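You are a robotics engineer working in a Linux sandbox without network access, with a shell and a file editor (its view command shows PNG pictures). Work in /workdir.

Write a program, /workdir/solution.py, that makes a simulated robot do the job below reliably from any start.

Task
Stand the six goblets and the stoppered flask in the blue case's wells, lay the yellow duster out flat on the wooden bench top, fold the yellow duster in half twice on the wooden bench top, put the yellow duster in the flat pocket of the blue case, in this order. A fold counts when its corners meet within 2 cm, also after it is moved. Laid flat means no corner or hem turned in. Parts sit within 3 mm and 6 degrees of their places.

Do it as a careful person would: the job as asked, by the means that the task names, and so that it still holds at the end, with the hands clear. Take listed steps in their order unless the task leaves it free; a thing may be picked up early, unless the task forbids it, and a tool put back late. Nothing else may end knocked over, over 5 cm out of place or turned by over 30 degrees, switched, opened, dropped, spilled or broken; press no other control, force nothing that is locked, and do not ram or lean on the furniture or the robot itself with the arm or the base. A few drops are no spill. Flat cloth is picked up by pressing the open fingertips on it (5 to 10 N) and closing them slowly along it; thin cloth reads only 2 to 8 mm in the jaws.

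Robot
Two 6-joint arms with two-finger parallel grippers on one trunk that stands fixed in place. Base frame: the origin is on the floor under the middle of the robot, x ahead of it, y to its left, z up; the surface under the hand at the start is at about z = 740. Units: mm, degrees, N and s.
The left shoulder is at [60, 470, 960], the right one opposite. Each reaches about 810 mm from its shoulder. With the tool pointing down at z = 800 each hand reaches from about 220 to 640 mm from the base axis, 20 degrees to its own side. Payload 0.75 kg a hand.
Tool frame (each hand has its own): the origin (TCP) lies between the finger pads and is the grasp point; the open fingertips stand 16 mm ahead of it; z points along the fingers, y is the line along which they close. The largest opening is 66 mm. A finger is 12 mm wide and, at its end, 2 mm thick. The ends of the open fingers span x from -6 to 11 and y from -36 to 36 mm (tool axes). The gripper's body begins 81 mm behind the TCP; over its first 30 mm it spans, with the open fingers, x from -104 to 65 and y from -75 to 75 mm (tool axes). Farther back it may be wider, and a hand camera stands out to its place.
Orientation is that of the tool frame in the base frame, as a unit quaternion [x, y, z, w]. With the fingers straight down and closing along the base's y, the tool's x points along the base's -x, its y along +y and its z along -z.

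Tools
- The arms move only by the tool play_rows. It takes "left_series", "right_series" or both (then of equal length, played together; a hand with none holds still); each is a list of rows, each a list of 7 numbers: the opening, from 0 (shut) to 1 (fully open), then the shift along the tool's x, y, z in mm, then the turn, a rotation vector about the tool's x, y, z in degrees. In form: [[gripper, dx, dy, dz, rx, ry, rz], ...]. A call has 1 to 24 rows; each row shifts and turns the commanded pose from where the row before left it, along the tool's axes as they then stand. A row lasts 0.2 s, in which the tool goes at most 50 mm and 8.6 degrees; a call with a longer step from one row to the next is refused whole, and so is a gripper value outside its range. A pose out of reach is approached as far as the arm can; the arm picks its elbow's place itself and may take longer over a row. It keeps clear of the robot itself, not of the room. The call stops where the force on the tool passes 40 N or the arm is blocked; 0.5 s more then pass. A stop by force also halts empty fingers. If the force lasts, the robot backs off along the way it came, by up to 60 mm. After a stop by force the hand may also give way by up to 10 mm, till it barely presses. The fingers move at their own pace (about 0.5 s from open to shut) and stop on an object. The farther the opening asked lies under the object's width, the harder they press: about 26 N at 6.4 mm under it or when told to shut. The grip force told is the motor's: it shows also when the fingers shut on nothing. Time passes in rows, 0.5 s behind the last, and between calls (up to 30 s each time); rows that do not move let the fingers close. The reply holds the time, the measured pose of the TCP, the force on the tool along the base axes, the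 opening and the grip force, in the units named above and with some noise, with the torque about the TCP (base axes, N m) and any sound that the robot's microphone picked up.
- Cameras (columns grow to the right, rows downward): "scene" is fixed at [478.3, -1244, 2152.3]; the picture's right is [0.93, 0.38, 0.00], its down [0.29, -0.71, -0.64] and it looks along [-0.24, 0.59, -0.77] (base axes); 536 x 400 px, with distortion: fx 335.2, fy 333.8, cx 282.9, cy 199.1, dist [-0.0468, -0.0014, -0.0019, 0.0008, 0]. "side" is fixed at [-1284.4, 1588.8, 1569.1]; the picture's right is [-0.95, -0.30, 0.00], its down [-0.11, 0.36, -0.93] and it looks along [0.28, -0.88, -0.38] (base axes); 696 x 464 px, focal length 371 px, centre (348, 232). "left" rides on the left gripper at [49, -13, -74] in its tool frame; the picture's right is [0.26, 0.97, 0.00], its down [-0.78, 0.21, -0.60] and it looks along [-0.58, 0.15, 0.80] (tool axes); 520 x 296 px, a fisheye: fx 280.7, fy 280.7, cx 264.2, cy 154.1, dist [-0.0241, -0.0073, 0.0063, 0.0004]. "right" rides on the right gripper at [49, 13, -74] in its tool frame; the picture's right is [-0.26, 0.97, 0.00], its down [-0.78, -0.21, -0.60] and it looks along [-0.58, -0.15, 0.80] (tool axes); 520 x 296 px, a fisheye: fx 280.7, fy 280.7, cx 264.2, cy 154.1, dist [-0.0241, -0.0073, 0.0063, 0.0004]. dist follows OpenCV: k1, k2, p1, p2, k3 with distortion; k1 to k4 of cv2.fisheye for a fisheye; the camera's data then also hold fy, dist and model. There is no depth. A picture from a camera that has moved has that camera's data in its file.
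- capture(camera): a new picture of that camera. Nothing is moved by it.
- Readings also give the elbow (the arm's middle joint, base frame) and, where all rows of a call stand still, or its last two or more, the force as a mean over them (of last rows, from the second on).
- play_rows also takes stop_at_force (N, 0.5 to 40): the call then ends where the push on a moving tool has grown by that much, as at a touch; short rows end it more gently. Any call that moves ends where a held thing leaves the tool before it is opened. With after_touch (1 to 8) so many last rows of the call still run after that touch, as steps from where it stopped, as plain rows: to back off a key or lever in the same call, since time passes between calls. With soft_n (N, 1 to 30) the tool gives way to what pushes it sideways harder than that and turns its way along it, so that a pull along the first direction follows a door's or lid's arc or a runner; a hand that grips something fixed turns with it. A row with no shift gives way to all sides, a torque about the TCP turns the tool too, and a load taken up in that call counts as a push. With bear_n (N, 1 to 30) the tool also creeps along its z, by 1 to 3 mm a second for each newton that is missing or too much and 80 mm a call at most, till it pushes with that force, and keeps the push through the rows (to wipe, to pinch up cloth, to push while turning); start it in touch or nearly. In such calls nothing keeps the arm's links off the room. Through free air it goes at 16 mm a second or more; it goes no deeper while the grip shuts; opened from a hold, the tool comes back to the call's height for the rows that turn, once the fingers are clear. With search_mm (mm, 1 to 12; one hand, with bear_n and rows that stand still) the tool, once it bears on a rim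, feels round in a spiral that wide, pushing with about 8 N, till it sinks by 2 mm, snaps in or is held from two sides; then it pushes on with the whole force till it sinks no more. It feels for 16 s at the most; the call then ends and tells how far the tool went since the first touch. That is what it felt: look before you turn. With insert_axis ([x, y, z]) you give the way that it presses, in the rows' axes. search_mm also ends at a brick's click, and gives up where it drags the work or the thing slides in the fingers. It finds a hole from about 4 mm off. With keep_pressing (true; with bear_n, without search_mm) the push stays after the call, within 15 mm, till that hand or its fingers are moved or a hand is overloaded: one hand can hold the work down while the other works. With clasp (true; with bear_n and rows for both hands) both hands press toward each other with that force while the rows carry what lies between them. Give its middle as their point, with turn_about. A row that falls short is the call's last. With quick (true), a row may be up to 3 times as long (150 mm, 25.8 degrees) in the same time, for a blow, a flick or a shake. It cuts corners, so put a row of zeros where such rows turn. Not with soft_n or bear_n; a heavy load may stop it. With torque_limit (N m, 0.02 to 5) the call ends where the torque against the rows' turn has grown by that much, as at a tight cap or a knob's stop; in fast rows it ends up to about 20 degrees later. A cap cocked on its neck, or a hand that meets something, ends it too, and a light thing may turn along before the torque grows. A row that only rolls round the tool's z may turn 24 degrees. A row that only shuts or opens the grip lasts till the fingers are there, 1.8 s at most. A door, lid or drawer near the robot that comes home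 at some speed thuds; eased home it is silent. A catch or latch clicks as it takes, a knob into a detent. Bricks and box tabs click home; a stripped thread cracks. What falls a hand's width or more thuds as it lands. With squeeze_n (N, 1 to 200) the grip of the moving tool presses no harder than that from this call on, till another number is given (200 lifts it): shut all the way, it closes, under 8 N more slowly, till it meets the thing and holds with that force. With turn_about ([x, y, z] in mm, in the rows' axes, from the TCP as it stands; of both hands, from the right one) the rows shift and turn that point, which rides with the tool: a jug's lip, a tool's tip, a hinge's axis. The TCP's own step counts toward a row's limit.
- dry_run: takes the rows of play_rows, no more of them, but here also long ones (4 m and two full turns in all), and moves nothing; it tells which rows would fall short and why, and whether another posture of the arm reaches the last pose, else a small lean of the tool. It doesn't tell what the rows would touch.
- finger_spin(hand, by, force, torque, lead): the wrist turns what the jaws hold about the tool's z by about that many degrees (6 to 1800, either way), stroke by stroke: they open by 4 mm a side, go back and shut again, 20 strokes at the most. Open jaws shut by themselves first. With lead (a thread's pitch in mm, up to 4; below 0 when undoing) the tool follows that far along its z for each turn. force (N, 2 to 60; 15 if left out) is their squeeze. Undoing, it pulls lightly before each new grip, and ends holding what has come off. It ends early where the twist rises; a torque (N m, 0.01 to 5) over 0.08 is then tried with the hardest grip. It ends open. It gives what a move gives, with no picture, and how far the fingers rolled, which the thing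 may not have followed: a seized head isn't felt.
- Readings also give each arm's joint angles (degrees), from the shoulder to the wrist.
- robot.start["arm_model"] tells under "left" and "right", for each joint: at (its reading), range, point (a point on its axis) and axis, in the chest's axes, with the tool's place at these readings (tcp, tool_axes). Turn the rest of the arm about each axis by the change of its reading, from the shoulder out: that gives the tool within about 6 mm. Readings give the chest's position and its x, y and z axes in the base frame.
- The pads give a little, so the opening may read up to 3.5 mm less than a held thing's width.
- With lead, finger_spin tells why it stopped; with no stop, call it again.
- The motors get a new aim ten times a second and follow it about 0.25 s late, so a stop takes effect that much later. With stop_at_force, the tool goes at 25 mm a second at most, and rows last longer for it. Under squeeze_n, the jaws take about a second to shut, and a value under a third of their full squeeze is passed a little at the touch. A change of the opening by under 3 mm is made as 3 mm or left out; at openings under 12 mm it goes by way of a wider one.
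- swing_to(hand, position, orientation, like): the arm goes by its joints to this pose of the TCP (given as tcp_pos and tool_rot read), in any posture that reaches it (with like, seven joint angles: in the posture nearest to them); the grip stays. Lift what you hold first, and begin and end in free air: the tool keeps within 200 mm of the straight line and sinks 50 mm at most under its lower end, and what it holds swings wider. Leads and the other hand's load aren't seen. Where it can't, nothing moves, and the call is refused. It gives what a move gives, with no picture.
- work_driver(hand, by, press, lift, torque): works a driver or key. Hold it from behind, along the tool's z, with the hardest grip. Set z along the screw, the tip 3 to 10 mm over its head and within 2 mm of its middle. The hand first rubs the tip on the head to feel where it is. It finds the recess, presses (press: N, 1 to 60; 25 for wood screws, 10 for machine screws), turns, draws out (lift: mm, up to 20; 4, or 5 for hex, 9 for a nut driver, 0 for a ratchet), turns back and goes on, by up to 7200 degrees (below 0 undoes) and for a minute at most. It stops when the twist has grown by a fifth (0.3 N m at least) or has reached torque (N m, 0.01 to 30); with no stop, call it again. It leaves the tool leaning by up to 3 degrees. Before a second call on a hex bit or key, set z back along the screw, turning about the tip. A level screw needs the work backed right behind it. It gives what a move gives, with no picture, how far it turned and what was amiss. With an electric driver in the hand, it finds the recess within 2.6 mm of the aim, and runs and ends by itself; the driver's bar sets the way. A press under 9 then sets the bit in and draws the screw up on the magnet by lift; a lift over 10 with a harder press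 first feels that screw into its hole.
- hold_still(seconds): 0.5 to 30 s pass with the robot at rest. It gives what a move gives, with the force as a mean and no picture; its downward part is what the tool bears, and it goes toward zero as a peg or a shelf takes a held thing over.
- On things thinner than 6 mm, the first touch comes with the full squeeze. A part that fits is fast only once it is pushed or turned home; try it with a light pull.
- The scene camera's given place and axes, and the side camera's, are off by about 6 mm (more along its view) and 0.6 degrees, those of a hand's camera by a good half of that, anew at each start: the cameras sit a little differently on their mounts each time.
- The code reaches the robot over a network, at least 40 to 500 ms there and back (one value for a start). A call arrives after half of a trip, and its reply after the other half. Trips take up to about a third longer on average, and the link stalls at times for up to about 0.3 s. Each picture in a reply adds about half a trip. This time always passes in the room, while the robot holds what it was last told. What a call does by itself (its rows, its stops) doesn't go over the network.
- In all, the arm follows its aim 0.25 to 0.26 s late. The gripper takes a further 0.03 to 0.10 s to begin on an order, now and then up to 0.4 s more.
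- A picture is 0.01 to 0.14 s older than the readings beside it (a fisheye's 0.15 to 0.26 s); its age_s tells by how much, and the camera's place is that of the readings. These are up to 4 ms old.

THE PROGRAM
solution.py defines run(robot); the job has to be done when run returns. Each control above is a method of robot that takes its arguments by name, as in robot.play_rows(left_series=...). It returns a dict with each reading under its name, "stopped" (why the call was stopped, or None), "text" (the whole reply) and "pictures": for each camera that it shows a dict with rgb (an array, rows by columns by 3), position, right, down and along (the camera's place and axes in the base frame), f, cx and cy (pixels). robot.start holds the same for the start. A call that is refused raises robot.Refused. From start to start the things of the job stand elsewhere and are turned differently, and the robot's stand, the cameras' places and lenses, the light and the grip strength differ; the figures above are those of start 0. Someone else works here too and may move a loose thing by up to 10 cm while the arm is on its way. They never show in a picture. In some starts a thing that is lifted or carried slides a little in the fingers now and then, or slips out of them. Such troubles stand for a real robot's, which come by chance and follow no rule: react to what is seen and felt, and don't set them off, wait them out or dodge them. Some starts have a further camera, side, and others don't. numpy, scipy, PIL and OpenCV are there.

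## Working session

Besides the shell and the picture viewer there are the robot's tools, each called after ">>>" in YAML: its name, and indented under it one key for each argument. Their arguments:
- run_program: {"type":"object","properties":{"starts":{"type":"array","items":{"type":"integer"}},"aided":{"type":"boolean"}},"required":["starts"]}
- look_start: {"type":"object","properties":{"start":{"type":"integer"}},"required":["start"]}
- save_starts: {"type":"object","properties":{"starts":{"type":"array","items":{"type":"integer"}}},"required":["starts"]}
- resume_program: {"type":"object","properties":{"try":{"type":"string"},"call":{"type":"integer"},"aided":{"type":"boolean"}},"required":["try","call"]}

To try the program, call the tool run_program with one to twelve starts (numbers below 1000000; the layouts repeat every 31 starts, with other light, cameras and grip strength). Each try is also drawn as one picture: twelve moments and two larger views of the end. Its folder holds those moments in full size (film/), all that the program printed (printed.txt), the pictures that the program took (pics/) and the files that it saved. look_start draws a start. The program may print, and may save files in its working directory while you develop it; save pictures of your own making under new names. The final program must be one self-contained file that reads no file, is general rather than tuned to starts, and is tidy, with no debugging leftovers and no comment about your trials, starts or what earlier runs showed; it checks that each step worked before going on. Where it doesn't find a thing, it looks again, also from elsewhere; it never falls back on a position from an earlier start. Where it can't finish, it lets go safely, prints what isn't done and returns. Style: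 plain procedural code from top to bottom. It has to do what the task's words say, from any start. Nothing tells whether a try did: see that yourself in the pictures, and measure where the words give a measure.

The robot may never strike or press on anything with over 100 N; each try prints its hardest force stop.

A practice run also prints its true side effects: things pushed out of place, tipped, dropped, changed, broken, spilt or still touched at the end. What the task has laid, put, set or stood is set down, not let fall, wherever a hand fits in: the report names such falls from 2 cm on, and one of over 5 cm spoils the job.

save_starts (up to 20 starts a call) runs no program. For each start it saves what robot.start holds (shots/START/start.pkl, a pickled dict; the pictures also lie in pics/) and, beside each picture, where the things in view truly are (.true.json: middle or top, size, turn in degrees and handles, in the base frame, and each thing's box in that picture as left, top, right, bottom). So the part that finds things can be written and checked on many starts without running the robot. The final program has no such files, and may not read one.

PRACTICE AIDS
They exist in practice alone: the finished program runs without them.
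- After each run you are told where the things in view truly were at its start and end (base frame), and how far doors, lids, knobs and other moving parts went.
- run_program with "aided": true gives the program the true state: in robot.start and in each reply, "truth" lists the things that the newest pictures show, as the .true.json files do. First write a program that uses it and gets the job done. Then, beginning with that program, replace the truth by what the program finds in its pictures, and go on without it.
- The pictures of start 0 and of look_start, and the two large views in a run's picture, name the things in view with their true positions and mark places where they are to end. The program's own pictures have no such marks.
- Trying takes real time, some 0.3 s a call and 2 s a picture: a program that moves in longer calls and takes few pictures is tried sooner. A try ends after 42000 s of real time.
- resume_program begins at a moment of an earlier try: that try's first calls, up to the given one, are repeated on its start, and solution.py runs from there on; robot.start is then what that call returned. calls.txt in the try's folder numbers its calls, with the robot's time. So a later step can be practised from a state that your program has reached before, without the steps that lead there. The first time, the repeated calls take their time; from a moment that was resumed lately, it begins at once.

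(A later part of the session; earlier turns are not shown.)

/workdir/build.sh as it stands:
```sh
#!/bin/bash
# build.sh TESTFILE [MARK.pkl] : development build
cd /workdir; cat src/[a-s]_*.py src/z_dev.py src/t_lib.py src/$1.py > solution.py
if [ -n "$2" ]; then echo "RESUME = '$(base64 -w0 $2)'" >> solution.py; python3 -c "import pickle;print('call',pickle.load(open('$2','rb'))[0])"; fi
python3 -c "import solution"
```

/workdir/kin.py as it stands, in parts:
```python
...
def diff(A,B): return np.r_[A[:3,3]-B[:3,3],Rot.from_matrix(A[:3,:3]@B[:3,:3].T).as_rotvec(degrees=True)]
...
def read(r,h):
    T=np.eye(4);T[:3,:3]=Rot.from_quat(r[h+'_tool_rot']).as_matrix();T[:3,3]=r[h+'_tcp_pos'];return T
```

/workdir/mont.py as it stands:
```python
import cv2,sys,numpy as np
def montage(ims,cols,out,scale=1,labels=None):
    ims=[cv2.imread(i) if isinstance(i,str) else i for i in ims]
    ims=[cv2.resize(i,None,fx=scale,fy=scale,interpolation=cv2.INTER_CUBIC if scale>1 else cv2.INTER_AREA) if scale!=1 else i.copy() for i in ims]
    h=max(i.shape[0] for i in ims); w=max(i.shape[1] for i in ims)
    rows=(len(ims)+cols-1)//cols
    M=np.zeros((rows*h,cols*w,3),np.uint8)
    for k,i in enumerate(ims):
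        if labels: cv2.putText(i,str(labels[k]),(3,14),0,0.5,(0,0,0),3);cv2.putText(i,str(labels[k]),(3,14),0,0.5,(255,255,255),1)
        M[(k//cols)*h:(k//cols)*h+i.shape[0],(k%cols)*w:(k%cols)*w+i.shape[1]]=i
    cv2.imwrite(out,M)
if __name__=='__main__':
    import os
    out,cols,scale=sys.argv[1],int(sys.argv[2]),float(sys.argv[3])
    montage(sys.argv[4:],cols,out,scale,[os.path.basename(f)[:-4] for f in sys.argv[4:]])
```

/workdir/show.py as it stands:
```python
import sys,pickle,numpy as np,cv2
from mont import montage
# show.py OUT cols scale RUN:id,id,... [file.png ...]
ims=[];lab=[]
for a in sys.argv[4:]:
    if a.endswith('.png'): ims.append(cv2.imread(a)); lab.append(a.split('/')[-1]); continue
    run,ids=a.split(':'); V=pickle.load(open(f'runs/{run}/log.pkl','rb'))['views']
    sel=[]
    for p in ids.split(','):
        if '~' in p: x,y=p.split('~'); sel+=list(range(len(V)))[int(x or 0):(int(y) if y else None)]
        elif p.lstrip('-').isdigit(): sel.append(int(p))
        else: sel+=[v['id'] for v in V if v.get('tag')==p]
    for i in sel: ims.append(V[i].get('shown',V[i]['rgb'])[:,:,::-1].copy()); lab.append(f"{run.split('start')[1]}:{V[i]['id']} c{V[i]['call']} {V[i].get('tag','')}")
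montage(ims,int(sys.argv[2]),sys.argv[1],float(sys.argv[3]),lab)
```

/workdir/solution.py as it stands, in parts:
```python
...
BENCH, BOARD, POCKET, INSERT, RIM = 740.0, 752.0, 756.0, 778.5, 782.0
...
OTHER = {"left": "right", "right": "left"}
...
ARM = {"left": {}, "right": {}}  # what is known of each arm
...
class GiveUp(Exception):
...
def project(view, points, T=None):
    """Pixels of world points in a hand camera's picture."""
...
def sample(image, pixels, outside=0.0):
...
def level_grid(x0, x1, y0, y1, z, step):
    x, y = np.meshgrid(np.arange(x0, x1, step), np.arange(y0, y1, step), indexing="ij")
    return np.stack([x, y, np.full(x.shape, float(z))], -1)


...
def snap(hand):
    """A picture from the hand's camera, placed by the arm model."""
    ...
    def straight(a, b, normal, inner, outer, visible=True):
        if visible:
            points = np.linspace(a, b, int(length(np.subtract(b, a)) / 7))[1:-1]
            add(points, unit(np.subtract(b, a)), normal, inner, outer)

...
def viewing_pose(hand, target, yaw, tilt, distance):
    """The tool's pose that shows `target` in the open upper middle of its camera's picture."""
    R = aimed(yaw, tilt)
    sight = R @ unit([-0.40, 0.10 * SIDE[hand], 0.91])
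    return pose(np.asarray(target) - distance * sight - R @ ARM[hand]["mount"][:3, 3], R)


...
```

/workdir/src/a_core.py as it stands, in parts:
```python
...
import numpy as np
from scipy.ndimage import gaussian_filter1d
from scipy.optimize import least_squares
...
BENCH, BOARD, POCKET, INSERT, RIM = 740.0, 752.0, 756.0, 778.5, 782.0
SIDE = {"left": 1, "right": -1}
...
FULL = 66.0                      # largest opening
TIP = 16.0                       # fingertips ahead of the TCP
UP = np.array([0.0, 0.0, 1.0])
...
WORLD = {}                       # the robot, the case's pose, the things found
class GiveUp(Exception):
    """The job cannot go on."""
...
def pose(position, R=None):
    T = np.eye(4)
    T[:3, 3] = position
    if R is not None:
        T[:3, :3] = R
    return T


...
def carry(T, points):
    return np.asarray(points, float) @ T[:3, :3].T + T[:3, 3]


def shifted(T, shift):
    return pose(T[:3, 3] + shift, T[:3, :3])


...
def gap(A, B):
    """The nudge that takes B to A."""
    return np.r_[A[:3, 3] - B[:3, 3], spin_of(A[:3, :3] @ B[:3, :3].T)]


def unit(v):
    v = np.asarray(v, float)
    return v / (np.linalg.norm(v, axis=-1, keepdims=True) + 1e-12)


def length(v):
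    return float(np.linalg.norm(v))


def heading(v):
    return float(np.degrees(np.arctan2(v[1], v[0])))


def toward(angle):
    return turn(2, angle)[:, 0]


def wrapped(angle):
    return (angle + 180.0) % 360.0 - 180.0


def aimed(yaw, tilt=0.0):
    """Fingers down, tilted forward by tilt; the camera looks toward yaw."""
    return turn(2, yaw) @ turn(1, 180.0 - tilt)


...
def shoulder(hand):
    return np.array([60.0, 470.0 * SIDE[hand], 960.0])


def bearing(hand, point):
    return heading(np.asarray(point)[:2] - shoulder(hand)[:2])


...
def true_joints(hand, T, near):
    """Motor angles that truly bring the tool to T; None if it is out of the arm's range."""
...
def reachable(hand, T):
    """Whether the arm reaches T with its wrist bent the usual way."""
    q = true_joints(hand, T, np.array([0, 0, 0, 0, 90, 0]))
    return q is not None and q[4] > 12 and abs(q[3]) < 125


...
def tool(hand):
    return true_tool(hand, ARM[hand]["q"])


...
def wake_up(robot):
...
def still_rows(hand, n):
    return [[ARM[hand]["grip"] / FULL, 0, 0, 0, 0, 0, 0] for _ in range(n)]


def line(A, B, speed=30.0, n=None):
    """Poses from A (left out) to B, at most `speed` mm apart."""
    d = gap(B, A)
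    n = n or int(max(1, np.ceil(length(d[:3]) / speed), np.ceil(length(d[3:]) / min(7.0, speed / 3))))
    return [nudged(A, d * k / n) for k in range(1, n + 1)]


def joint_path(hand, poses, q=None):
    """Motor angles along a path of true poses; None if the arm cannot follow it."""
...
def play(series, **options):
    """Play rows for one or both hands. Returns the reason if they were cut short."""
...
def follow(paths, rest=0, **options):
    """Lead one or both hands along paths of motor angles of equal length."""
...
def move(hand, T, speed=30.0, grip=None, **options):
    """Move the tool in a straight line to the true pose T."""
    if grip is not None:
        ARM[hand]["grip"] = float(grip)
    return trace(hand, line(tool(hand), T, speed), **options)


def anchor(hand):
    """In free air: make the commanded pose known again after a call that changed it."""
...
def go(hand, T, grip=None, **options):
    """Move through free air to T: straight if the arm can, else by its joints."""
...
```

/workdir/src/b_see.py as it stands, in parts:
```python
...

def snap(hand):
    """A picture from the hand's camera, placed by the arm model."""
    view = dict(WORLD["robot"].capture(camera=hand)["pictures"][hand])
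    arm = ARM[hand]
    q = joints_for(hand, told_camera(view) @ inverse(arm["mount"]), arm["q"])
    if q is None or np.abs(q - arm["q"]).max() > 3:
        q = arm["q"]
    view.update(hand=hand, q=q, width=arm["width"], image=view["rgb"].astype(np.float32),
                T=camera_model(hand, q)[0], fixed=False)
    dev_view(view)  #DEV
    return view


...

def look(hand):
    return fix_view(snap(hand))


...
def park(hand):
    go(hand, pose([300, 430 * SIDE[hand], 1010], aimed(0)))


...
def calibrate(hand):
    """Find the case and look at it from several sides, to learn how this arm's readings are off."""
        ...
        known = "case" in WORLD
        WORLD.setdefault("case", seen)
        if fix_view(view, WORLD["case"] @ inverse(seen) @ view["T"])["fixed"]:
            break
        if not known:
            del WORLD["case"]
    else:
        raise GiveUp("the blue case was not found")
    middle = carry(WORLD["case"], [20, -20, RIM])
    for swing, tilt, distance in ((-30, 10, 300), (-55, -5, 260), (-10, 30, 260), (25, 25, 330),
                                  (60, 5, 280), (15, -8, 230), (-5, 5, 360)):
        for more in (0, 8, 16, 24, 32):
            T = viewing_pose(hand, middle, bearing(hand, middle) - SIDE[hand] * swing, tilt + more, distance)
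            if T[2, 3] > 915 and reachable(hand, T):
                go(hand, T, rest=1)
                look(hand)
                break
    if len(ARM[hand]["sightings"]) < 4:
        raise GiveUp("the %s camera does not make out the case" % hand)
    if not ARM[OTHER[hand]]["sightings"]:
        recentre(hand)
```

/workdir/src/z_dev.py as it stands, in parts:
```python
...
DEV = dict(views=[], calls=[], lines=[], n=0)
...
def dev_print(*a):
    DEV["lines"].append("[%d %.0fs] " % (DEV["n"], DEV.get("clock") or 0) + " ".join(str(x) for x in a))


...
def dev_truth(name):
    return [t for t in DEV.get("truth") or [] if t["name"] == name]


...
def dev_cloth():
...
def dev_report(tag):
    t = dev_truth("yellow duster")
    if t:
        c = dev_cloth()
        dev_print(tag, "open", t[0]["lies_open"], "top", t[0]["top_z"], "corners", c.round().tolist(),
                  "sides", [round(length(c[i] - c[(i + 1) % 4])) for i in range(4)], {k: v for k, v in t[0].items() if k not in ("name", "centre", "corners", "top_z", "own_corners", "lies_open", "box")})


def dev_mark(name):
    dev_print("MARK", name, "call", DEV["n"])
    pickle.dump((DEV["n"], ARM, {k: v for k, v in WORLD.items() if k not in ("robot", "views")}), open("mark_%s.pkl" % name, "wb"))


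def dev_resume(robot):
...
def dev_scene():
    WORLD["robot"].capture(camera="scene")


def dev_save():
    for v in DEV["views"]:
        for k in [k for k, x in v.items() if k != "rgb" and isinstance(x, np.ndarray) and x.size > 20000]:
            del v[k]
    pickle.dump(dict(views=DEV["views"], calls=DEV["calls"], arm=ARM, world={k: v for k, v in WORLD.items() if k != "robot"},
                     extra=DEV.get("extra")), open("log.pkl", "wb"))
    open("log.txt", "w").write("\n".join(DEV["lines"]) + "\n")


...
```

View /workdir/v/a.png

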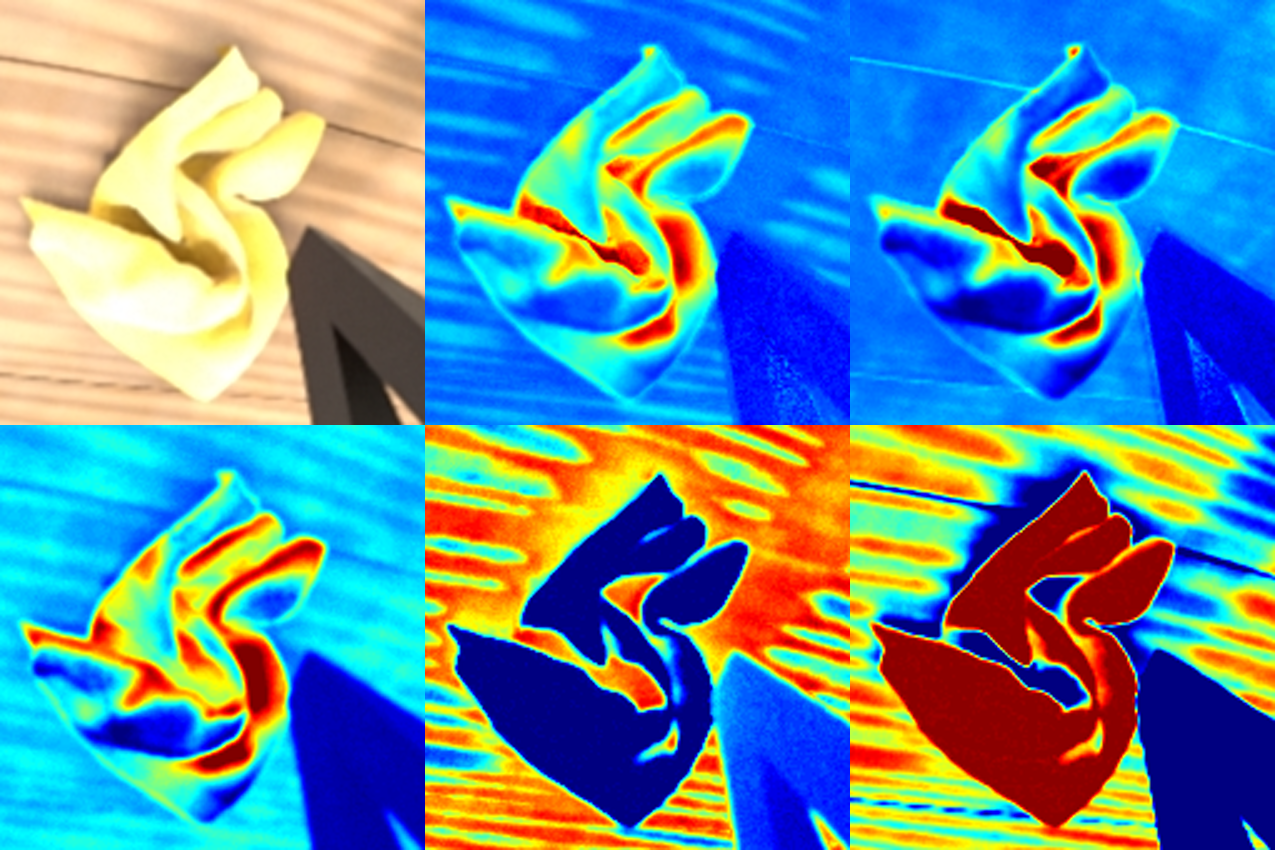

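```bash
cd /workdir && cat > src/d_cloth_see.py <<'EOF'


# ---------------------------------------------------------------- seeing the duster

MAP_ORIGIN = np.array([180.0, -300.0])
MAP_SHAPE = (640, 1060)


def disk(radius):
    return cv2.getStructuringElement(cv2.MORPH_ELLIPSE, (2 * radius + 1,) * 2)


def grown(mask, radius):
    return cv2.dilate(mask.astype(np.uint8), disk(radius)) > 0


def finger_mask(view):
    """Pixels that show the hand's own fingers: dark or grey, and joined to the picture's lower part."""
    smooth = cv2.GaussianBlur(view["image"], (0, 0), 1.2)
    top, low = smooth.max(-1), smooth.min(-1)
    dull = ((top < 150) & (top - low < 14 + 0.16 * top)) | (top < 45)
    dull = cv2.morphologyEx(dull.astype(np.uint8), cv2.MORPH_OPEN, disk(1))
    count, labels = cv2.connectedComponents(dull)
    joined = np.setdiff1d(labels[int(0.75 * len(labels)):], [0])
    return grown(cv2.morphologyEx(np.isin(labels, joined).astype(np.uint8), cv2.MORPH_CLOSE, disk(12)), 4)


def yellowness(view):
    """Over 1 where a pixel shows the duster, about 0 on the bench."""
    r, g, b = np.moveaxis(cv2.GaussianBlur(view["image"], (0, 0), 0.7) + 6, -1, 0)
    hue = np.log(g / b) - 0.9 * np.log(r / g)
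    wood = (np.abs(hue - 0.08) < 0.17) & (r > 1.1 * g) & (g > 1.1 * b) & (g > 60) & (r < 255)
    base, redness = (np.median(hue[wood]), np.median((r / g)[wood])) if wood.sum() > 500 else (0.06, 1.22)
    unclipped = np.where(r > 255, np.maximum(r, np.minimum(g, 240) * redness), r)
    score = (np.log(g / b) - 0.9 * np.log(unclipped / g) - base) / 0.2
    score = np.maximum(score, np.where(b < 0.96 * g, (g - 238) / 15, 0))
    return np.where((r > 0.95 * g) & (g > 35), np.minimum(score, 2), 0).astype(np.float32)


def map_points(cells):
    return np.asarray(cells, float) + MAP_ORIGIN


def bench_map(view, z=BENCH + 1):
    """The picture's yellowness on a 1 mm map of the level z; nan where it does not show."""
    x, y = MAP_ORIGIN
    grid = level_grid(x, x + MAP_SHAPE[0], y, y + MAP_SHAPE[1], z, 1.0)
    pixels = project(view, grid)
    score = np.where(finger_mask(view), np.nan, yellowness(view)).astype(np.float32)
    flat = sample(score, pixels, np.nan)
    eye = view["T"][:3, 3]
    flat[np.hypot(grid[..., 0] - eye[0], grid[..., 1] - eye[1]) > 1.5 * (eye[2] - z)] = np.nan
    return flat


def largest_patch(mask):
    """The largest joined part of a mask, with its holes filled."""
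    mask = cv2.morphologyEx(mask.astype(np.uint8), cv2.MORPH_OPEN, disk(1))
    contours, _ = cv2.findContours(mask, cv2.RETR_EXTERNAL, cv2.CHAIN_APPROX_NONE)
    patch = np.zeros(mask.shape, np.uint8)
    if contours:
        cv2.drawContours(patch, [max(contours, key=cv2.contourArea)], -1, 1, -1)
    return patch > 0


def outline_of(patch):
    """Points 1 mm apart round a patch of the map, anticlockwise."""
    contour = max(cv2.findContours(patch.astype(np.uint8), cv2.RETR_EXTERNAL, cv2.CHAIN_APPROX_NONE)[0], key=len)
    points = gaussian_filter1d(map_points(contour[:, 0, ::-1]), 1.0, axis=0, mode="wrap")
    if np.sum(points[:, 0] * np.roll(points[:, 1], -1) - points[:, 1] * np.roll(points[:, 0], -1)) < 0:
        points = points[::-1]
    points = np.vstack([points, points[:1]])
    run = np.r_[0, np.cumsum(np.linalg.norm(np.diff(points, axis=0), axis=1))]
    return np.stack([np.interp(np.arange(0, run[-1], 1.0), run, column) for column in points.T], 1)


def cross2(a, b):
    return a[..., 0] * b[..., 1] - a[..., 1] * b[..., 0]


def fit_line(points):
    """A point on the line through points, its direction from first to last, and their scatter round it."""
    middle = points.mean(0)
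    along = np.linalg.svd(points - middle, full_matrices=False)[2][0]
    along = along * np.sign(along @ (points[-1] - points[0]) + 1e-9)
    return middle, along, float(np.std(cross2(along, points - middle)))


def straight_run(points):
    """How far points go on nearly straight from their first."""
    for n in range(20, len(points), 5):
        middle, along, _ = fit_line(points[:n])
        if np.abs(cross2(along, points[:n] - middle)).max() > 1.6 + 0.015 * n:
            return n - 5
    return len(points)


def find_corners(outline, doubtful):
    """The outline's pointed places, each with its angle, how blunt it is and how far its sides run straight."""
    count, corners = len(outline), []
    before, after = outline - np.roll(outline, 9, 0), np.roll(outline, -9, 0) - outline
    bend = np.degrees(np.arctan2(cross2(before, after), (before * after).sum(1)))
    for i in np.flatnonzero((bend > 38) & (bend == maximum_filter1d(bend, 17, mode="wrap"))):
        sides = [(i + s * np.arange(4, min(300, count // 2))) % count for s in (1, -1)]
        sides = [side[:np.argmax(np.r_[doubtful[side], True])] for side in sides]
        if doubtful[i] or min(map(len, sides)) < 22:
            continue
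        (p, a, rough_a), (q, b, rough_b) = (fit_line(outline[side[:22]]) for side in sides)
        angle = np.degrees(np.arctan2(cross2(a, b), a @ b)) % 360
        if not 25 < angle < 150:
            continue
        at = p + a * cross2(q - p, b) / cross2(a, b)
        corners.append(dict(at=at, tip=outline[i], sides=(a, b), inward=unit(a + b), angle=angle,
                            blunt=np.linalg.norm(outline - at, axis=1).min(), rough=max(rough_a, rough_b),
                            runs=[straight_run(outline[side]) + 4 for side in sides]))
    return corners


def shape_from(flat):
    """The duster as a map shows it, or None."""
    patch = largest_patch(np.nan_to_num(flat) > 1)
    if patch.sum() < 1500:
        return None
    outline = outline_of(patch)
    cells = np.rint(outline - MAP_ORIGIN).astype(int)
    doubtful = grown(np.isnan(flat) & ~patch, 3)[cells[:, 0], cells[:, 1]]
    return dict(patch=patch, outline=outline, doubtful=doubtful, area=float(patch.sum()),
                middle=map_points(np.argwhere(patch).mean(0)), corners=find_corners(outline, doubtful))


def steep_view(hand, spot, distance, turned=0.0):
    """A reachable pose that shows a spot of the bench as much from above as the arm can."""
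    target = [spot[0], spot[1], BENCH]
    for tilt in range(-20, 41, 5):
        for swing in (0, -30, 30, -60, 60, -90):
            T = viewing_pose(hand, target, bearing(hand, target) + turned + SIDE[hand] * swing, tilt, distance)
            if reachable(hand, T) and length((T[:3, 3] - shoulder(hand))[:2]) > 215:
                return T
    return None


def survey(spot):
    """Map the duster with the left camera, looking again wherever its outline is hidden."""
    flat, shape = np.full(MAP_SHAPE, np.nan, np.float32), None
    for _ in range(5):
        T = steep_view("left", spot, 400)
        if T is None:
            break
        go("left", T, grip=FULL, rest=2)
        new = bench_map(snap("left"))
        flat = np.where(np.isnan(flat), new, flat)
        shape = shape_from(flat)
        if shape is None or shape["doubtful"].sum() < 6:
            break
        hidden = shape["outline"][shape["doubtful"]]
        far = hidden[np.argmax(np.linalg.norm(hidden - spot[:2], axis=1))]
        spot = hidden[np.linalg.norm(hidden - far, axis=1) < 120].mean(0)
    dev_shape(shape, flat)  #DEV
    return shape
EOF
sed -i 's/from scipy.ndimage import gaussian_filter1d/from scipy.ndimage import gaussian_filter1d, maximum_filter1d/' src/a_core.py
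cat >> src/z_dev.py <<'EOF'


def dev_draw(shape, flat, views, truth=None, centre=None):
    c = centre if centre is not None else (shape["middle"] if shape else np.array([450, 250]))
    G = level_grid(c[0] - 200, c[0] + 200, c[1] - 200, c[1] + 200, BENCH + 1, 1.0)[::-1, ::-1]
    im = np.zeros((400, 400, 3), np.float32); done = np.zeros((400, 400), bool)
    for v in views:
        v.setdefault("image", v["rgb"].astype(np.float32))
        px = project(v, G); ok = sample((~finger_mask(v)).astype(np.float32), px) > 0.99
        im[ok & ~done] = sample(v["image"], px)[ok & ~done]; done |= ok
    im = im.astype(np.uint8).copy()
    P = lambda p: (int(round(c[1] + 199 - p[1])), int(round(c[0] + 199 - p[0])))
    if shape:
        for p, d in zip(shape["outline"][::3], shape["doubtful"][::3]): cv2.circle(im, P(p), 0, (255, 0, 0) if d else (0, 0, 255), -1)
        for k in shape["corners"]:
            cv2.line(im, P(k["at"]), P(k["at"] + 20 * k["inward"]), (255, 0, 255), 1)
            cv2.putText(im, "%d %.1f %.1f %d/%d" % (k["angle"], k["blunt"], k["rough"], *k["runs"]), (min(max(P(k["at"])[0] - 50, 0), 280), P(k["at"] - 14 * k["inward"])[1] + 4), 0, 0.36, (0, 0, 0), 1, cv2.LINE_AA)
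    if truth is not None:
        for i, p in enumerate(truth):
            cv2.circle(im, P(p), 4, (0, 160, 0) if p[2] < 745 else (255, 0, 0), 1); cv2.putText(im, str(i), (P(p)[0] + 4, P(p)[1] - 4), 0, 0.4, (0, 110, 0), 1)
    return im


def dev_shape(shape, flat, tag="map"):
    views = [v for v in DEV["views"][DEV.get("mapped", 0):] if v["width"] > 60 and v["T"][2, 3] > 950][-5:] if tag == "map" else DEV["views"][-1:]
    DEV["mapped"] = len(DEV["views"])
    t = dev_truth("yellow duster")
    v = DEV["views"][-1]; v["tag"] = tag; v["group"] = [w["id"] for w in views]
    DEV.setdefault("shown", {})[v["id"]] = dev_draw(shape, flat, views, dev_cloth() if t and "true_case" in WORLD else None)
    dev_print(tag, "view", v["id"], "n", len(views), "area", shape and shape["area"], "open", t and t[0]["lies_open"])
EOF
sed -i 's/extra=DEV.get("extra"))/extra=DEV.get("extra"), shown=DEV.get("shown"))/' src/z_dev.py
python3 - <<'EOF'
s=open('show.py').read()
s=s.replace("V=pickle.load(open(f'runs/{run}/log.pkl','rb'))['views']","L=pickle.load(open(f'runs/{run}/log.pkl','rb')); V=L['views']; S=L.get('shown') or {}")
s=s.replace("V[i].get('shown',V[i]['rgb'])","(S.get(V[i]['id'],V[i]['rgb']) if not raw else V[i]['rgb'])").replace("    run,ids=a.split(':');","    raw=a.endswith('!'); a=a.rstrip('!')\n    run,ids=a.split(':');")
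open('show.py','w').write(s)
EOF
./build.sh t_cloth1; python3 -c "
from solution import *
from mont import montage
import time
ims=[]
for run,i in (('009_start5',13),('009_start5',16),('009_start17',11),('010_start5',6),('009_start5',19),('010_start5',0)):
    L=pickle.load(open(f'runs/{run}/log.pkl','rb')); v=L['views'][i]; v['image']=v['rgb'].astype(np.float32)
    t=time.time(); flat=bench_map(v); sh=shape_from(flat); print(time.time()-t)
    W=L['world']; tr=[t for t in v['truth'] if 'duster' in t['name']]
    ims.append(dev_draw(sh,flat,[v],carry(W['case']@pose(-W['true_case']),tr[0]['own_corners']))[:,:,::-1].copy())
montage(ims,3,'v/a.png',1.3)
"
```

```text
0.12022686004638672
0.07466244697570801Traceback (most recent call last):
  File "<string>", line 10, in <module>
    ims.append(dev_draw(sh,flat,[v],carry(W['case']@pose(-W['true_case']),tr[0]['own_corners']))[:,:,::-1].copy())
               ~~~~~~~~^^^^^^^^^^^^^^^^^^^^^^^^^^^^^^^^^^^^^^^^^^^^^^^^^^^^^^^^^^^^^^^^^^^^^^^^^
  File "/workdir/solution.py", line 969, in dev_draw
    im[ok & ~done] = sample(v["image"], px)[ok & ~done]; done |= ok
                                            ~~~^~~~~~~
ValueError: operands could not be broadcast together with shapes (401,400) (400,400) 
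```

View /workdir/v/a.png

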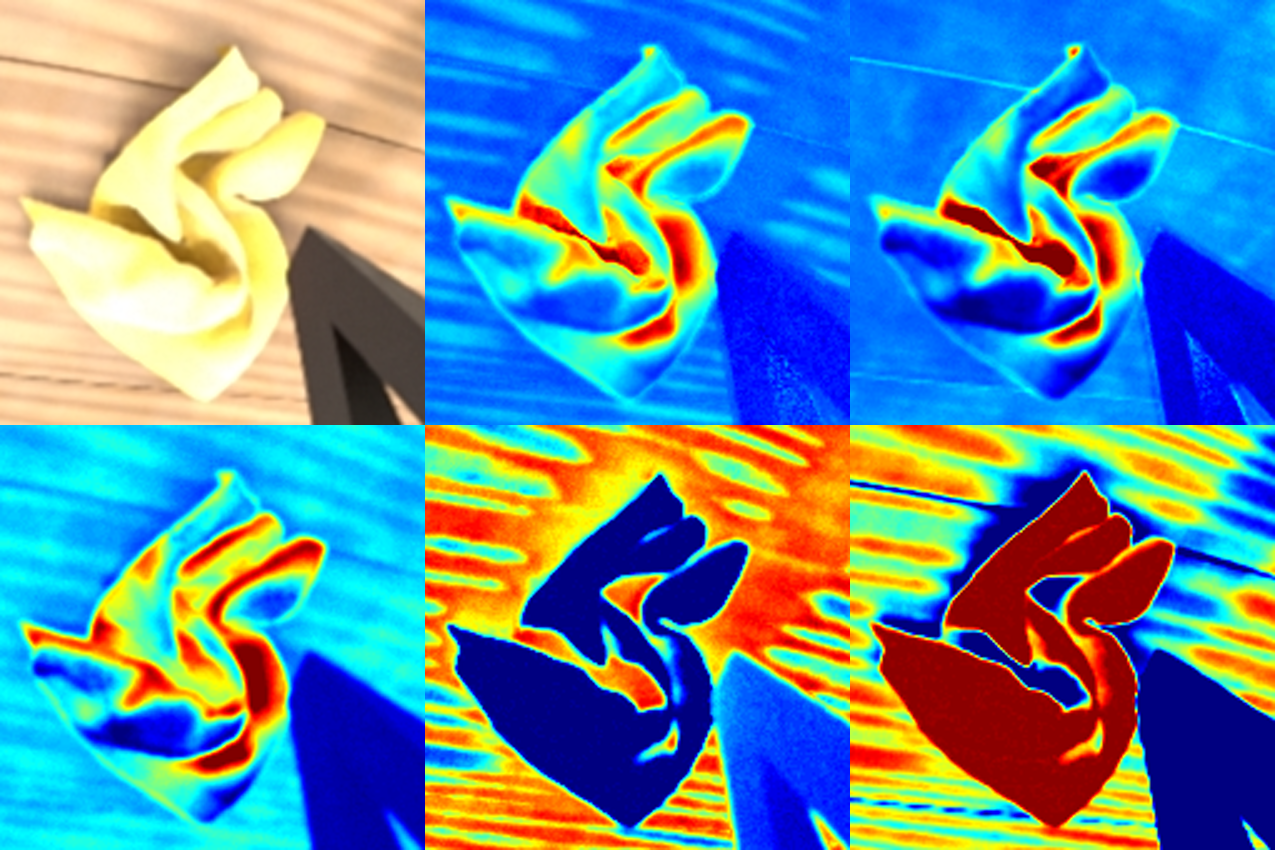

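```bash
cd /workdir && sed -i 's/c = centre if centre is not None else (shape\["middle"\] if shape else np.array(\[450, 250\]))/c = np.rint(centre if centre is not None else (shape["middle"] if shape else np.array([450, 250])))/' src/z_dev.py && ./build.sh t_cloth1; python3 -c "
from solution import *
from mont import montage
import time
ims=[]
for run,i in (('009_start5',13),('009_start5',16),('009_start17',11),('010_start5',6),('009_start5',19),('010_start5',0)):
    L=pickle.load(open(f'runs/{run}/log.pkl','rb')); v=L['views'][i]; v['image']=v['rgb'].astype(np.float32)
    flat=bench_map(v); sh=shape_from(flat)
    W=L['world']; tr=[t for t in v['truth'] if 'duster' in t['name']]
    ims.append(dev_draw(sh,flat,[v],carry(W['case']@pose(-W['true_case']),tr[0]['own_corners']))[:,:,::-1].copy())
montage(ims,3,'v/a.png',1.3)
"
```

```text
(no output)
```

View /workdir/v/a.png

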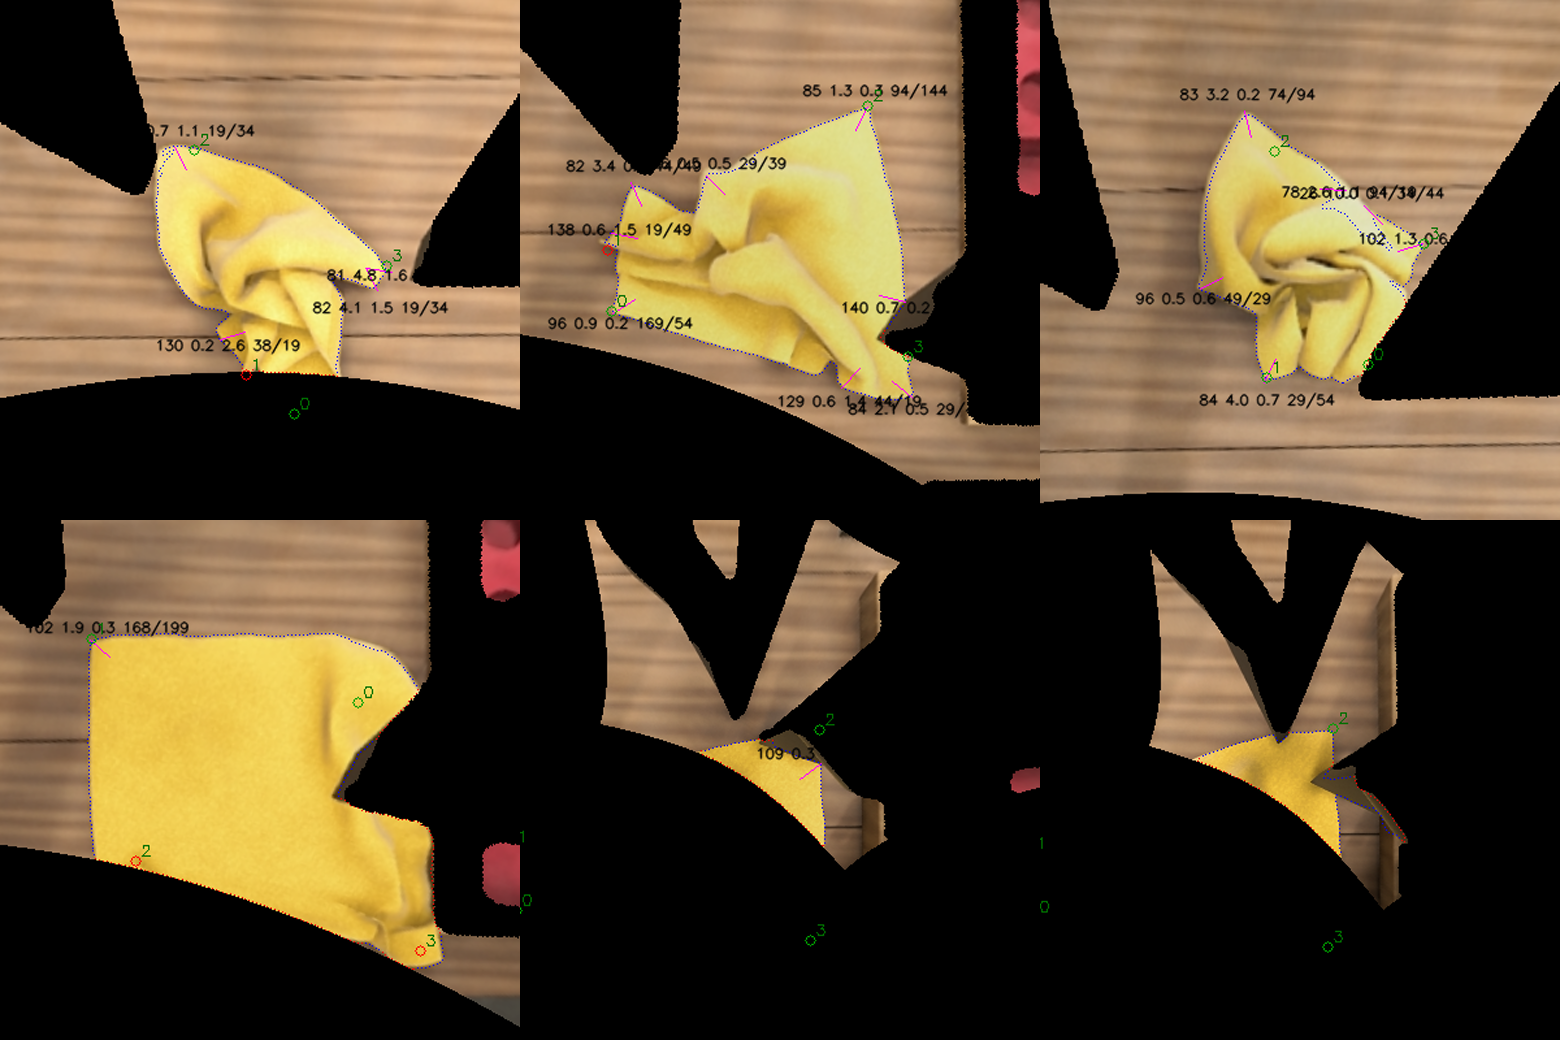

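```bash
cd /workdir
python3 - <<'EOF'
s=open('src/d_cloth_see.py').read()
a=s.index('def finger_mask(view):'); b=s.index('def yellowness(view):')
s=s[:a]+s[b:]
a=s.index('def disk(radius):'); b=s.index('def yellowness(view):')
helpers=s[a:b]; s=s[:a]+s[b:]
s=s.replace('np.where(finger_mask(view), np.nan,','np.where(ARM[view["hand"]]["fingers"], np.nan,')
open('src/d_cloth_see.py','w').write(s)
s=open('src/b_see.py').read()
s=s.replace('def snap(hand):',helpers+'''def finger_mask(views):
    """The pixels that the open fingers cover: those that stay dark and grey from picture to picture."""
    smooth = np.array([cv2.GaussianBlur(view["image"], (0, 0), 1.0) for view in views])
    top, low = smooth.max(-1), smooth.min(-1)
    dull = np.mean((top < 150) & (top - low < 22 + 0.2 * top), axis=0) > 0.6
    _, labels = cv2.connectedComponents(cv2.morphologyEx(dull.astype(np.uint8), cv2.MORPH_OPEN, disk(2)))
    mask = np.zeros(labels.shape, np.uint8)
    for label in np.argsort(-np.bincount(labels.ravel())[1:])[:2] + 1:
        cv2.drawContours(mask, cv2.findContours((labels == label).astype(np.uint8), cv2.RETR_EXTERNAL,
                                                cv2.CHAIN_APPROX_SIMPLE)[0], -1, 1, -1)
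    return grown(cv2.morphologyEx(mask, cv2.MORPH_CLOSE, disk(22)), 5)


def snap(hand):''')
s=s.replace('''    middle = carry(WORLD["case"], [20, -20, RIM])
''','''    middle, views = carry(WORLD["case"], [20, -20, RIM]), [view]
''').replace('''                look(hand)
                break
''','''                views.append(look(hand))
                break
''').replace('''    if not ARM[OTHER[hand]]["sightings"]:''','''    ARM[hand]["fingers"] = finger_mask(views)
    if not ARM[OTHER[hand]]["sightings"]:''')
open('src/b_see.py','w').write(s)
s=open('src/z_dev.py').read()
s=s.replace('(~finger_mask(v))','(~ARM[v["hand"]]["fingers"])')
open('src/z_dev.py','w').write(s)
EOF
./build.sh t_cloth1; python3 -c "
from solution import *
from mont import montage
ims=[]
for run in ('009_start5','009_start17','008_start1','008_start4'):
    L=pickle.load(open(f'runs/{run}/log.pkl','rb'))
    for h in ('left','right'):
        V=[v for v in L['views'] if v['hand']==h][:7]
        if len(V)<4: continue
        for v in V: v['image']=v['rgb'].astype(np.float32)
        m=finger_mask(V); im=V[1]['rgb'][:,:,::-1].copy()
        cv2.drawContours(im,cv2.findContours(m.astype(np.uint8),cv2.RETR_LIST,cv2.CHAIN_APPROX_NONE)[0],-1,(0,255,255),1); ims.append(im)
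montage(ims,4,'v/a.png',0.75)
"
```

```text
(no output)
```

View /workdir/v/a.png

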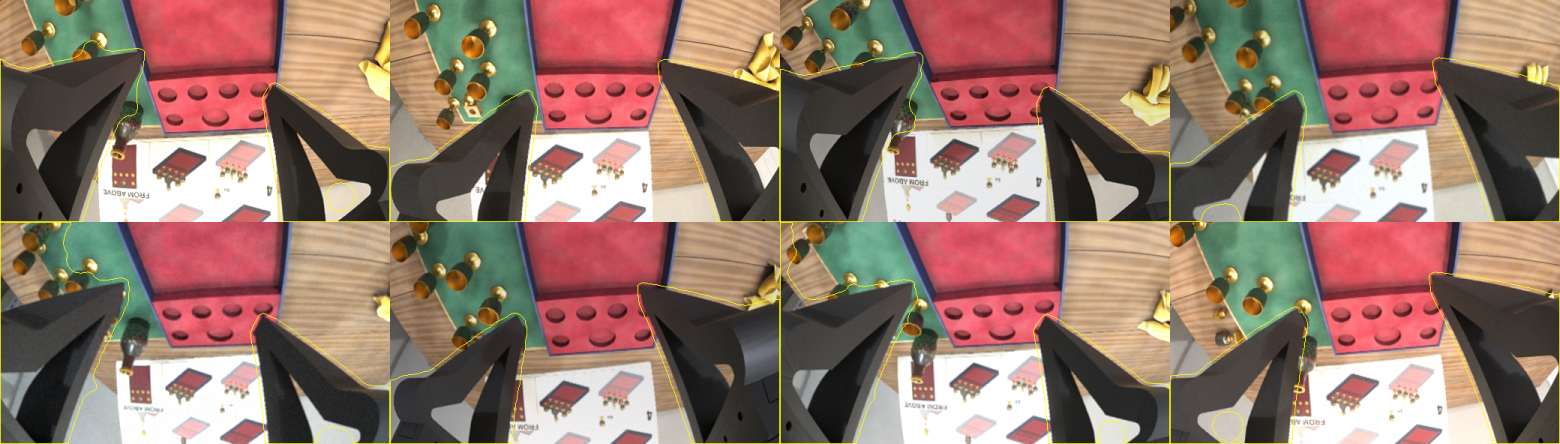

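```bash
cd /workdir && python3 - <<'EOF'
s=open('src/b_see.py').read()
s=s.replace("dull = np.mean((top < 150) & (top - low < 22 + 0.2 * top), axis=0) > 0.6","dull = np.mean((top < 150) & (top - low < 14 + 0.18 * top), axis=0) > 0.7")
open('src/b_see.py','w').write(s)
EOF
cat > src/e_cloth.py <<'EOF'


# ---------------------------------------------------------------- handling the duster

PINCH_OPENING = 36.0
PINCH_INSET = 28.0               # from a corner, along its diagonal


def tip_of(hand):
    return carry(tool(hand), [0, 0, TIP])


def yaw_of(hand):
    return heading(tool(hand)[:2, 1]) - 90


def tips_at(hand, spot, height, yaw, tilt=0.0, most=90.0):
    """The pose with the fingertips `height` over a spot of the bench, tilted as far as the reach needs."""
    tip = np.array([spot[0], spot[1], BENCH + height])
    for t in np.arange(tilt, most + 1, 2.0):
        R = aimed(yaw, t)
        T = pose(tip - TIP * R[:, 2], R)
        if reachable(hand, T) and reachable(hand, shifted(T, 8 * toward(bearing(hand, tip)))):
            return T
    return None


def together(goals, speed=25.0, **options):
    """Move the hands at once, each in a straight line to its pose."""
    if any(T is None for T in goals.values()):
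        raise GiveUp("the duster is out of reach")
    n = max(len(line(tool(hand), T, speed)) for hand, T in goals.items())
    paths = {}
    for hand, T in goals.items():
        q, paths[hand] = ARM[hand]["q"], joint_path(hand, line(tool(hand), T, n=n))
        if paths[hand] is None:
            paths[hand] = list(np.linspace(q, true_joints(hand, T, q), n + 1)[1:])
    return follow(paths, **options)


def board_side():
    """How far to the left the board reaches."""
    return float(carry(WORLD["case"], [[-165, 107, 0], [165, 107, 0]])[:, 1].max())


def holds_cloth(hand):
    return ARM[hand]["grip"] == 0 and ARM[hand]["width"] > 0.7


def pinch_pose(hand, spot, yaw):
    return tips_at(hand, spot, 4, yaw, most=32 if hand == "right" else 40)


def pinch(hand, spot, yaw, opening=PINCH_OPENING, level=0.0):
    """Press the fingertips on the cloth at a spot, close them along it and lift a little."""
    T = shifted(pinch_pose(hand, spot, yaw), [0, 0, level])
    go(hand, shifted(T, [0, 0, 35]), grip=opening)
    move(hand, T, speed=14)
    press = dict(bear_n=6, insert_axis=(T[:3, :3].T @ -UP).tolist())
    play({hand: still_rows(hand, 6)}, **press)
    dev_print("pinch", hand, np.round(spot), "yaw", round(yaw), "down", gap(tool(hand), T).round(1), ARM[hand]["force"])  #DEV
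    widths = np.r_[np.arange(opening - 4, 0, -4), 0, 0, 0]
    play({hand: [[w / FULL, 0.05 * (-1) ** k, 0, 0, 0, 0, 0] for k, w in enumerate(widths)]}, **press)
    ARM[hand]["grip"] = 0.0
    dev_print(" shut", gap(tool(hand), T).round(1), "width", ARM[hand]["width"])  #DEV
    move(hand, shifted(tool(hand), [0, 0, 18]), speed=12)
    anchor(hand)
    return holds_cloth(hand)


def let_go(hands, rise=70.0):
    for hand in hands:
        ARM[hand]["grip"] = 24.0
    play({hand: still_rows(hand, 2) for hand in hands})
    together({hand: shifted(tool(hand), [0, 0, rise]) for hand in hands}, speed=18)


def pinch_spot(shape, corner, yaw):
    """The place nearest to a corner where both fingertips stand on the cloth."""
    depth = cv2.distanceTransform(shape["patch"].astype(np.uint8), cv2.DIST_L2, 5)
    spots = level_grid(-45, 46, -45, 46, 0, 1.0)[..., :2].reshape(-1, 2) + corner["tip"]
    across = (PINCH_OPENING / 2 + 1) * toward(yaw + 90)[:2]
    margin = np.min([sample(depth, (spots + s * across - MAP_ORIGIN)[:, ::-1]) for s in (-1, 0, 1)], axis=0)
    cost = np.linalg.norm(spots - corner["tip"], axis=1) + 4 * np.maximum(6 - margin, 0)
    return spots[cost.argmin()] if margin[cost.argmin()] > 2 else corner["tip"] + 20 * corner["inward"]


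def cornerness(corner):
    """From 0 to 1: how much a pointed place looks like one of the cloth's own corners, lying flat."""
    sides = np.minimum(corner["runs"], 130) / 130
    return float(np.exp(-((corner["angle"] - 90) / 28) ** 2 - (corner["blunt"] / 7) ** 2 - (corner["rough"] / 2) ** 2)
                 * (0.3 + 0.45 * sides.min() + 0.25 * sides.max()))


def hem_between(shape, a, b):
    """How far the outline strays from the straight line between two corners, the better way round."""
    outline = shape["outline"]
    i, j = sorted(int(np.linalg.norm(outline - c["tip"], axis=1).argmin()) for c in (a, b))
    off = np.abs(cross2(unit(b["tip"] - a["tip"]), outline - a["tip"]))
    return min(off[i:j + 1].mean(), np.r_[off[j:], off[:i + 1]].mean())


def right_yaw(corner):
    """The right hand's yaw for a corner, or None if it cannot pinch there."""
    spot = corner["tip"] + PINCH_INSET * corner["inward"]
    ahead = bearing("right", spot)
    off = (heading(corner["inward"]) - ahead + 90) % 180 - 90
    for limit in (50, 35, 20, 5):
        yaw = ahead + np.clip(off, -limit, limit)
        if pinch_pose("right", spot + 6 * toward(ahead)[:2], yaw) is not None:
            return yaw
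    return None


def left_yaw(corner, turned=0.0):
    """The left hand's yaw along a corner's diagonal, such that its wrist can still turn by `turned`."""
    spot = corner["tip"] + PINCH_INSET * corner["inward"]
    ahead = bearing("left", spot)
    yaws = [ahead + wrapped(heading(corner["inward"]) + flip - ahead) for flip in (0, 180)]
    yaws = [yaw for yaw in yaws + [ahead] if pinch_pose("left", spot, yaw) is not None]
    return min(yaws[:2], key=lambda yaw: max(abs(yaw - ahead), abs(yaw + turned + 25))) if yaws else None


def best_pair(shape):
    """Two pointed places that are likely the ends of one hem: one for the right hand, one for the left."""
    best = (-np.inf, None, None)
    for a in shape["corners"]:
        ease = 0.25 if right_yaw(a) is not None else -length(a["tip"] - shoulder("right")[:2]) / 3000 + 0.2
        for b in shape["corners"]:
            apart = length(a["tip"] - b["tip"])
            if apart > 90 and left_yaw(a) is not None and left_yaw(b) is not None:
                score = (cornerness(a) + cornerness(b) + ease + min(apart, 240) / 200 - max(apart - 265, 0) / 40
                         - min(hem_between(shape, a, b), 30) / 40)
                best = max(best, (score, a, b), key=lambda entry: entry[0])
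    return best[1:]


def hand_over(shape, corner):
    """Drag a corner with the left hand to where the right hand can pinch it."""
    goal = np.array([300.0, board_side() + 45])
    yaw = left_yaw(corner)
    spot = pinch_spot(shape, corner, yaw)
    if not pinch("left", spot, yaw):
        return let_go(["left"])
    turned = wrapped(heading(spot - goal) - heading(corner["inward"]))
    yaw = np.clip(yaw + turned, -170, 80)
    together({"left": tips_at("left", goal + 25 * unit(spot - goal), 25, yaw)}, speed=22)
    together({"left": tips_at("left", goal, 5, yaw)}, speed=12)
    let_go(["left"])


def held_line(x, height, span, yaws, y=None):
    y = board_side() + 55 if y is None else y
    return {"right": tips_at("right", (x, y), height, yaws["right"]),
            "left": tips_at("left", (x, y + span), height, yaws["left"])}


def stretch():
    """Draw the left hand outward till the cloth between the hands is taut; returns the span."""
    for _ in range(3):
        before = tip_of("left")
        outward = unit((before - tip_of("right")) * [1, 1, 0])
        play({"left": still_rows("left", 16)}, bear_n=2, insert_axis=(tool("left")[:3, :3].T @ outward).tolist())
        dev_print("stretch", (tip_of("left") - before).round(1), "span", round(length(tip_of("left") - tip_of("right"))), [(ARM[h]["width"], ARM[h]["force"]) for h in ARM])  #DEV
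        if length(tip_of("left") - before) < 25:
            break
    span = length(tip_of("left") - tip_of("right"))
    move("left", shifted(tool("left"), -12 * outward))
    anchor("left")
    return span


def open_out(shape, a, b):
    """Lift the duster by two pointed places, stretch it and lay it down so that its lower hem lies near."""
    yaws = {"right": right_yaw(a), "left": left_yaw(b, wrapped(90 - heading(b["tip"] - a["tip"])))}
    park("left")
    for hand, corner in (("right", a), ("left", b)):
        if not pinch(hand, pinch_spot(shape, corner, yaws[hand]), yaws[hand]):
            return let_go([h for h in ARM if ARM[h]["grip"] == 0])
    across = tip_of("left") - tip_of("right")
    yaws = {"right": 60.0, "left": np.clip(yaws["left"] + wrapped(90 - heading(across)), -160, 60)}
    span = length(across)
    together(held_line(330, 200, span, yaws))
    together(held_line(330, 335, span, yaws))
    span = stretch() - 6
    dev_scene(); dev_report("hanging")  #DEV
    for x, height in ((240, 335), (240, 290), (330, 225), (430, 165), (440, 90), (430, 25)):
        together(held_line(x, height, span, yaws), speed=20)
    let_go(list(ARM))
EOF
cat > src/t_lib.py <<'EOF'


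def dev_begin(robot):
    if not dev_resume(robot):
        wake_up(robot)
        park("left"); calibrate("right"); park("right"); calibrate("left")
        anchor("left"); dev_mark("cal")


def show_corner(c):
    return "%s q%.2f" % (c["tip"].round(), cornerness(c))
EOF
cat > src/t_cloth1.py <<'EOF'


def main(robot):
    dev_begin(robot)
    spot = np.array([520.0, 320.0])
    for k in range(5):
        shape = survey(spot); dev_report("round %d" % k); spot = shape["middle"]
        dev_mark("r%d" % k)
        a, b = best_pair(shape)
        dev_print("pair", show_corner(a), show_corner(b))
        if k == 4 or min(cornerness(a), cornerness(b)) > 0.75 and right_yaw(a) is not None: break
        if right_yaw(a) is None:
            hand_over(shape, a); spot = np.array([400, board_side() + 130])
        else:
            open_out(shape, a, b); park("right"); spot = np.array([370, board_side() + 160])
EOF
./build.sh t_cloth1
```

```text
(no output)
```

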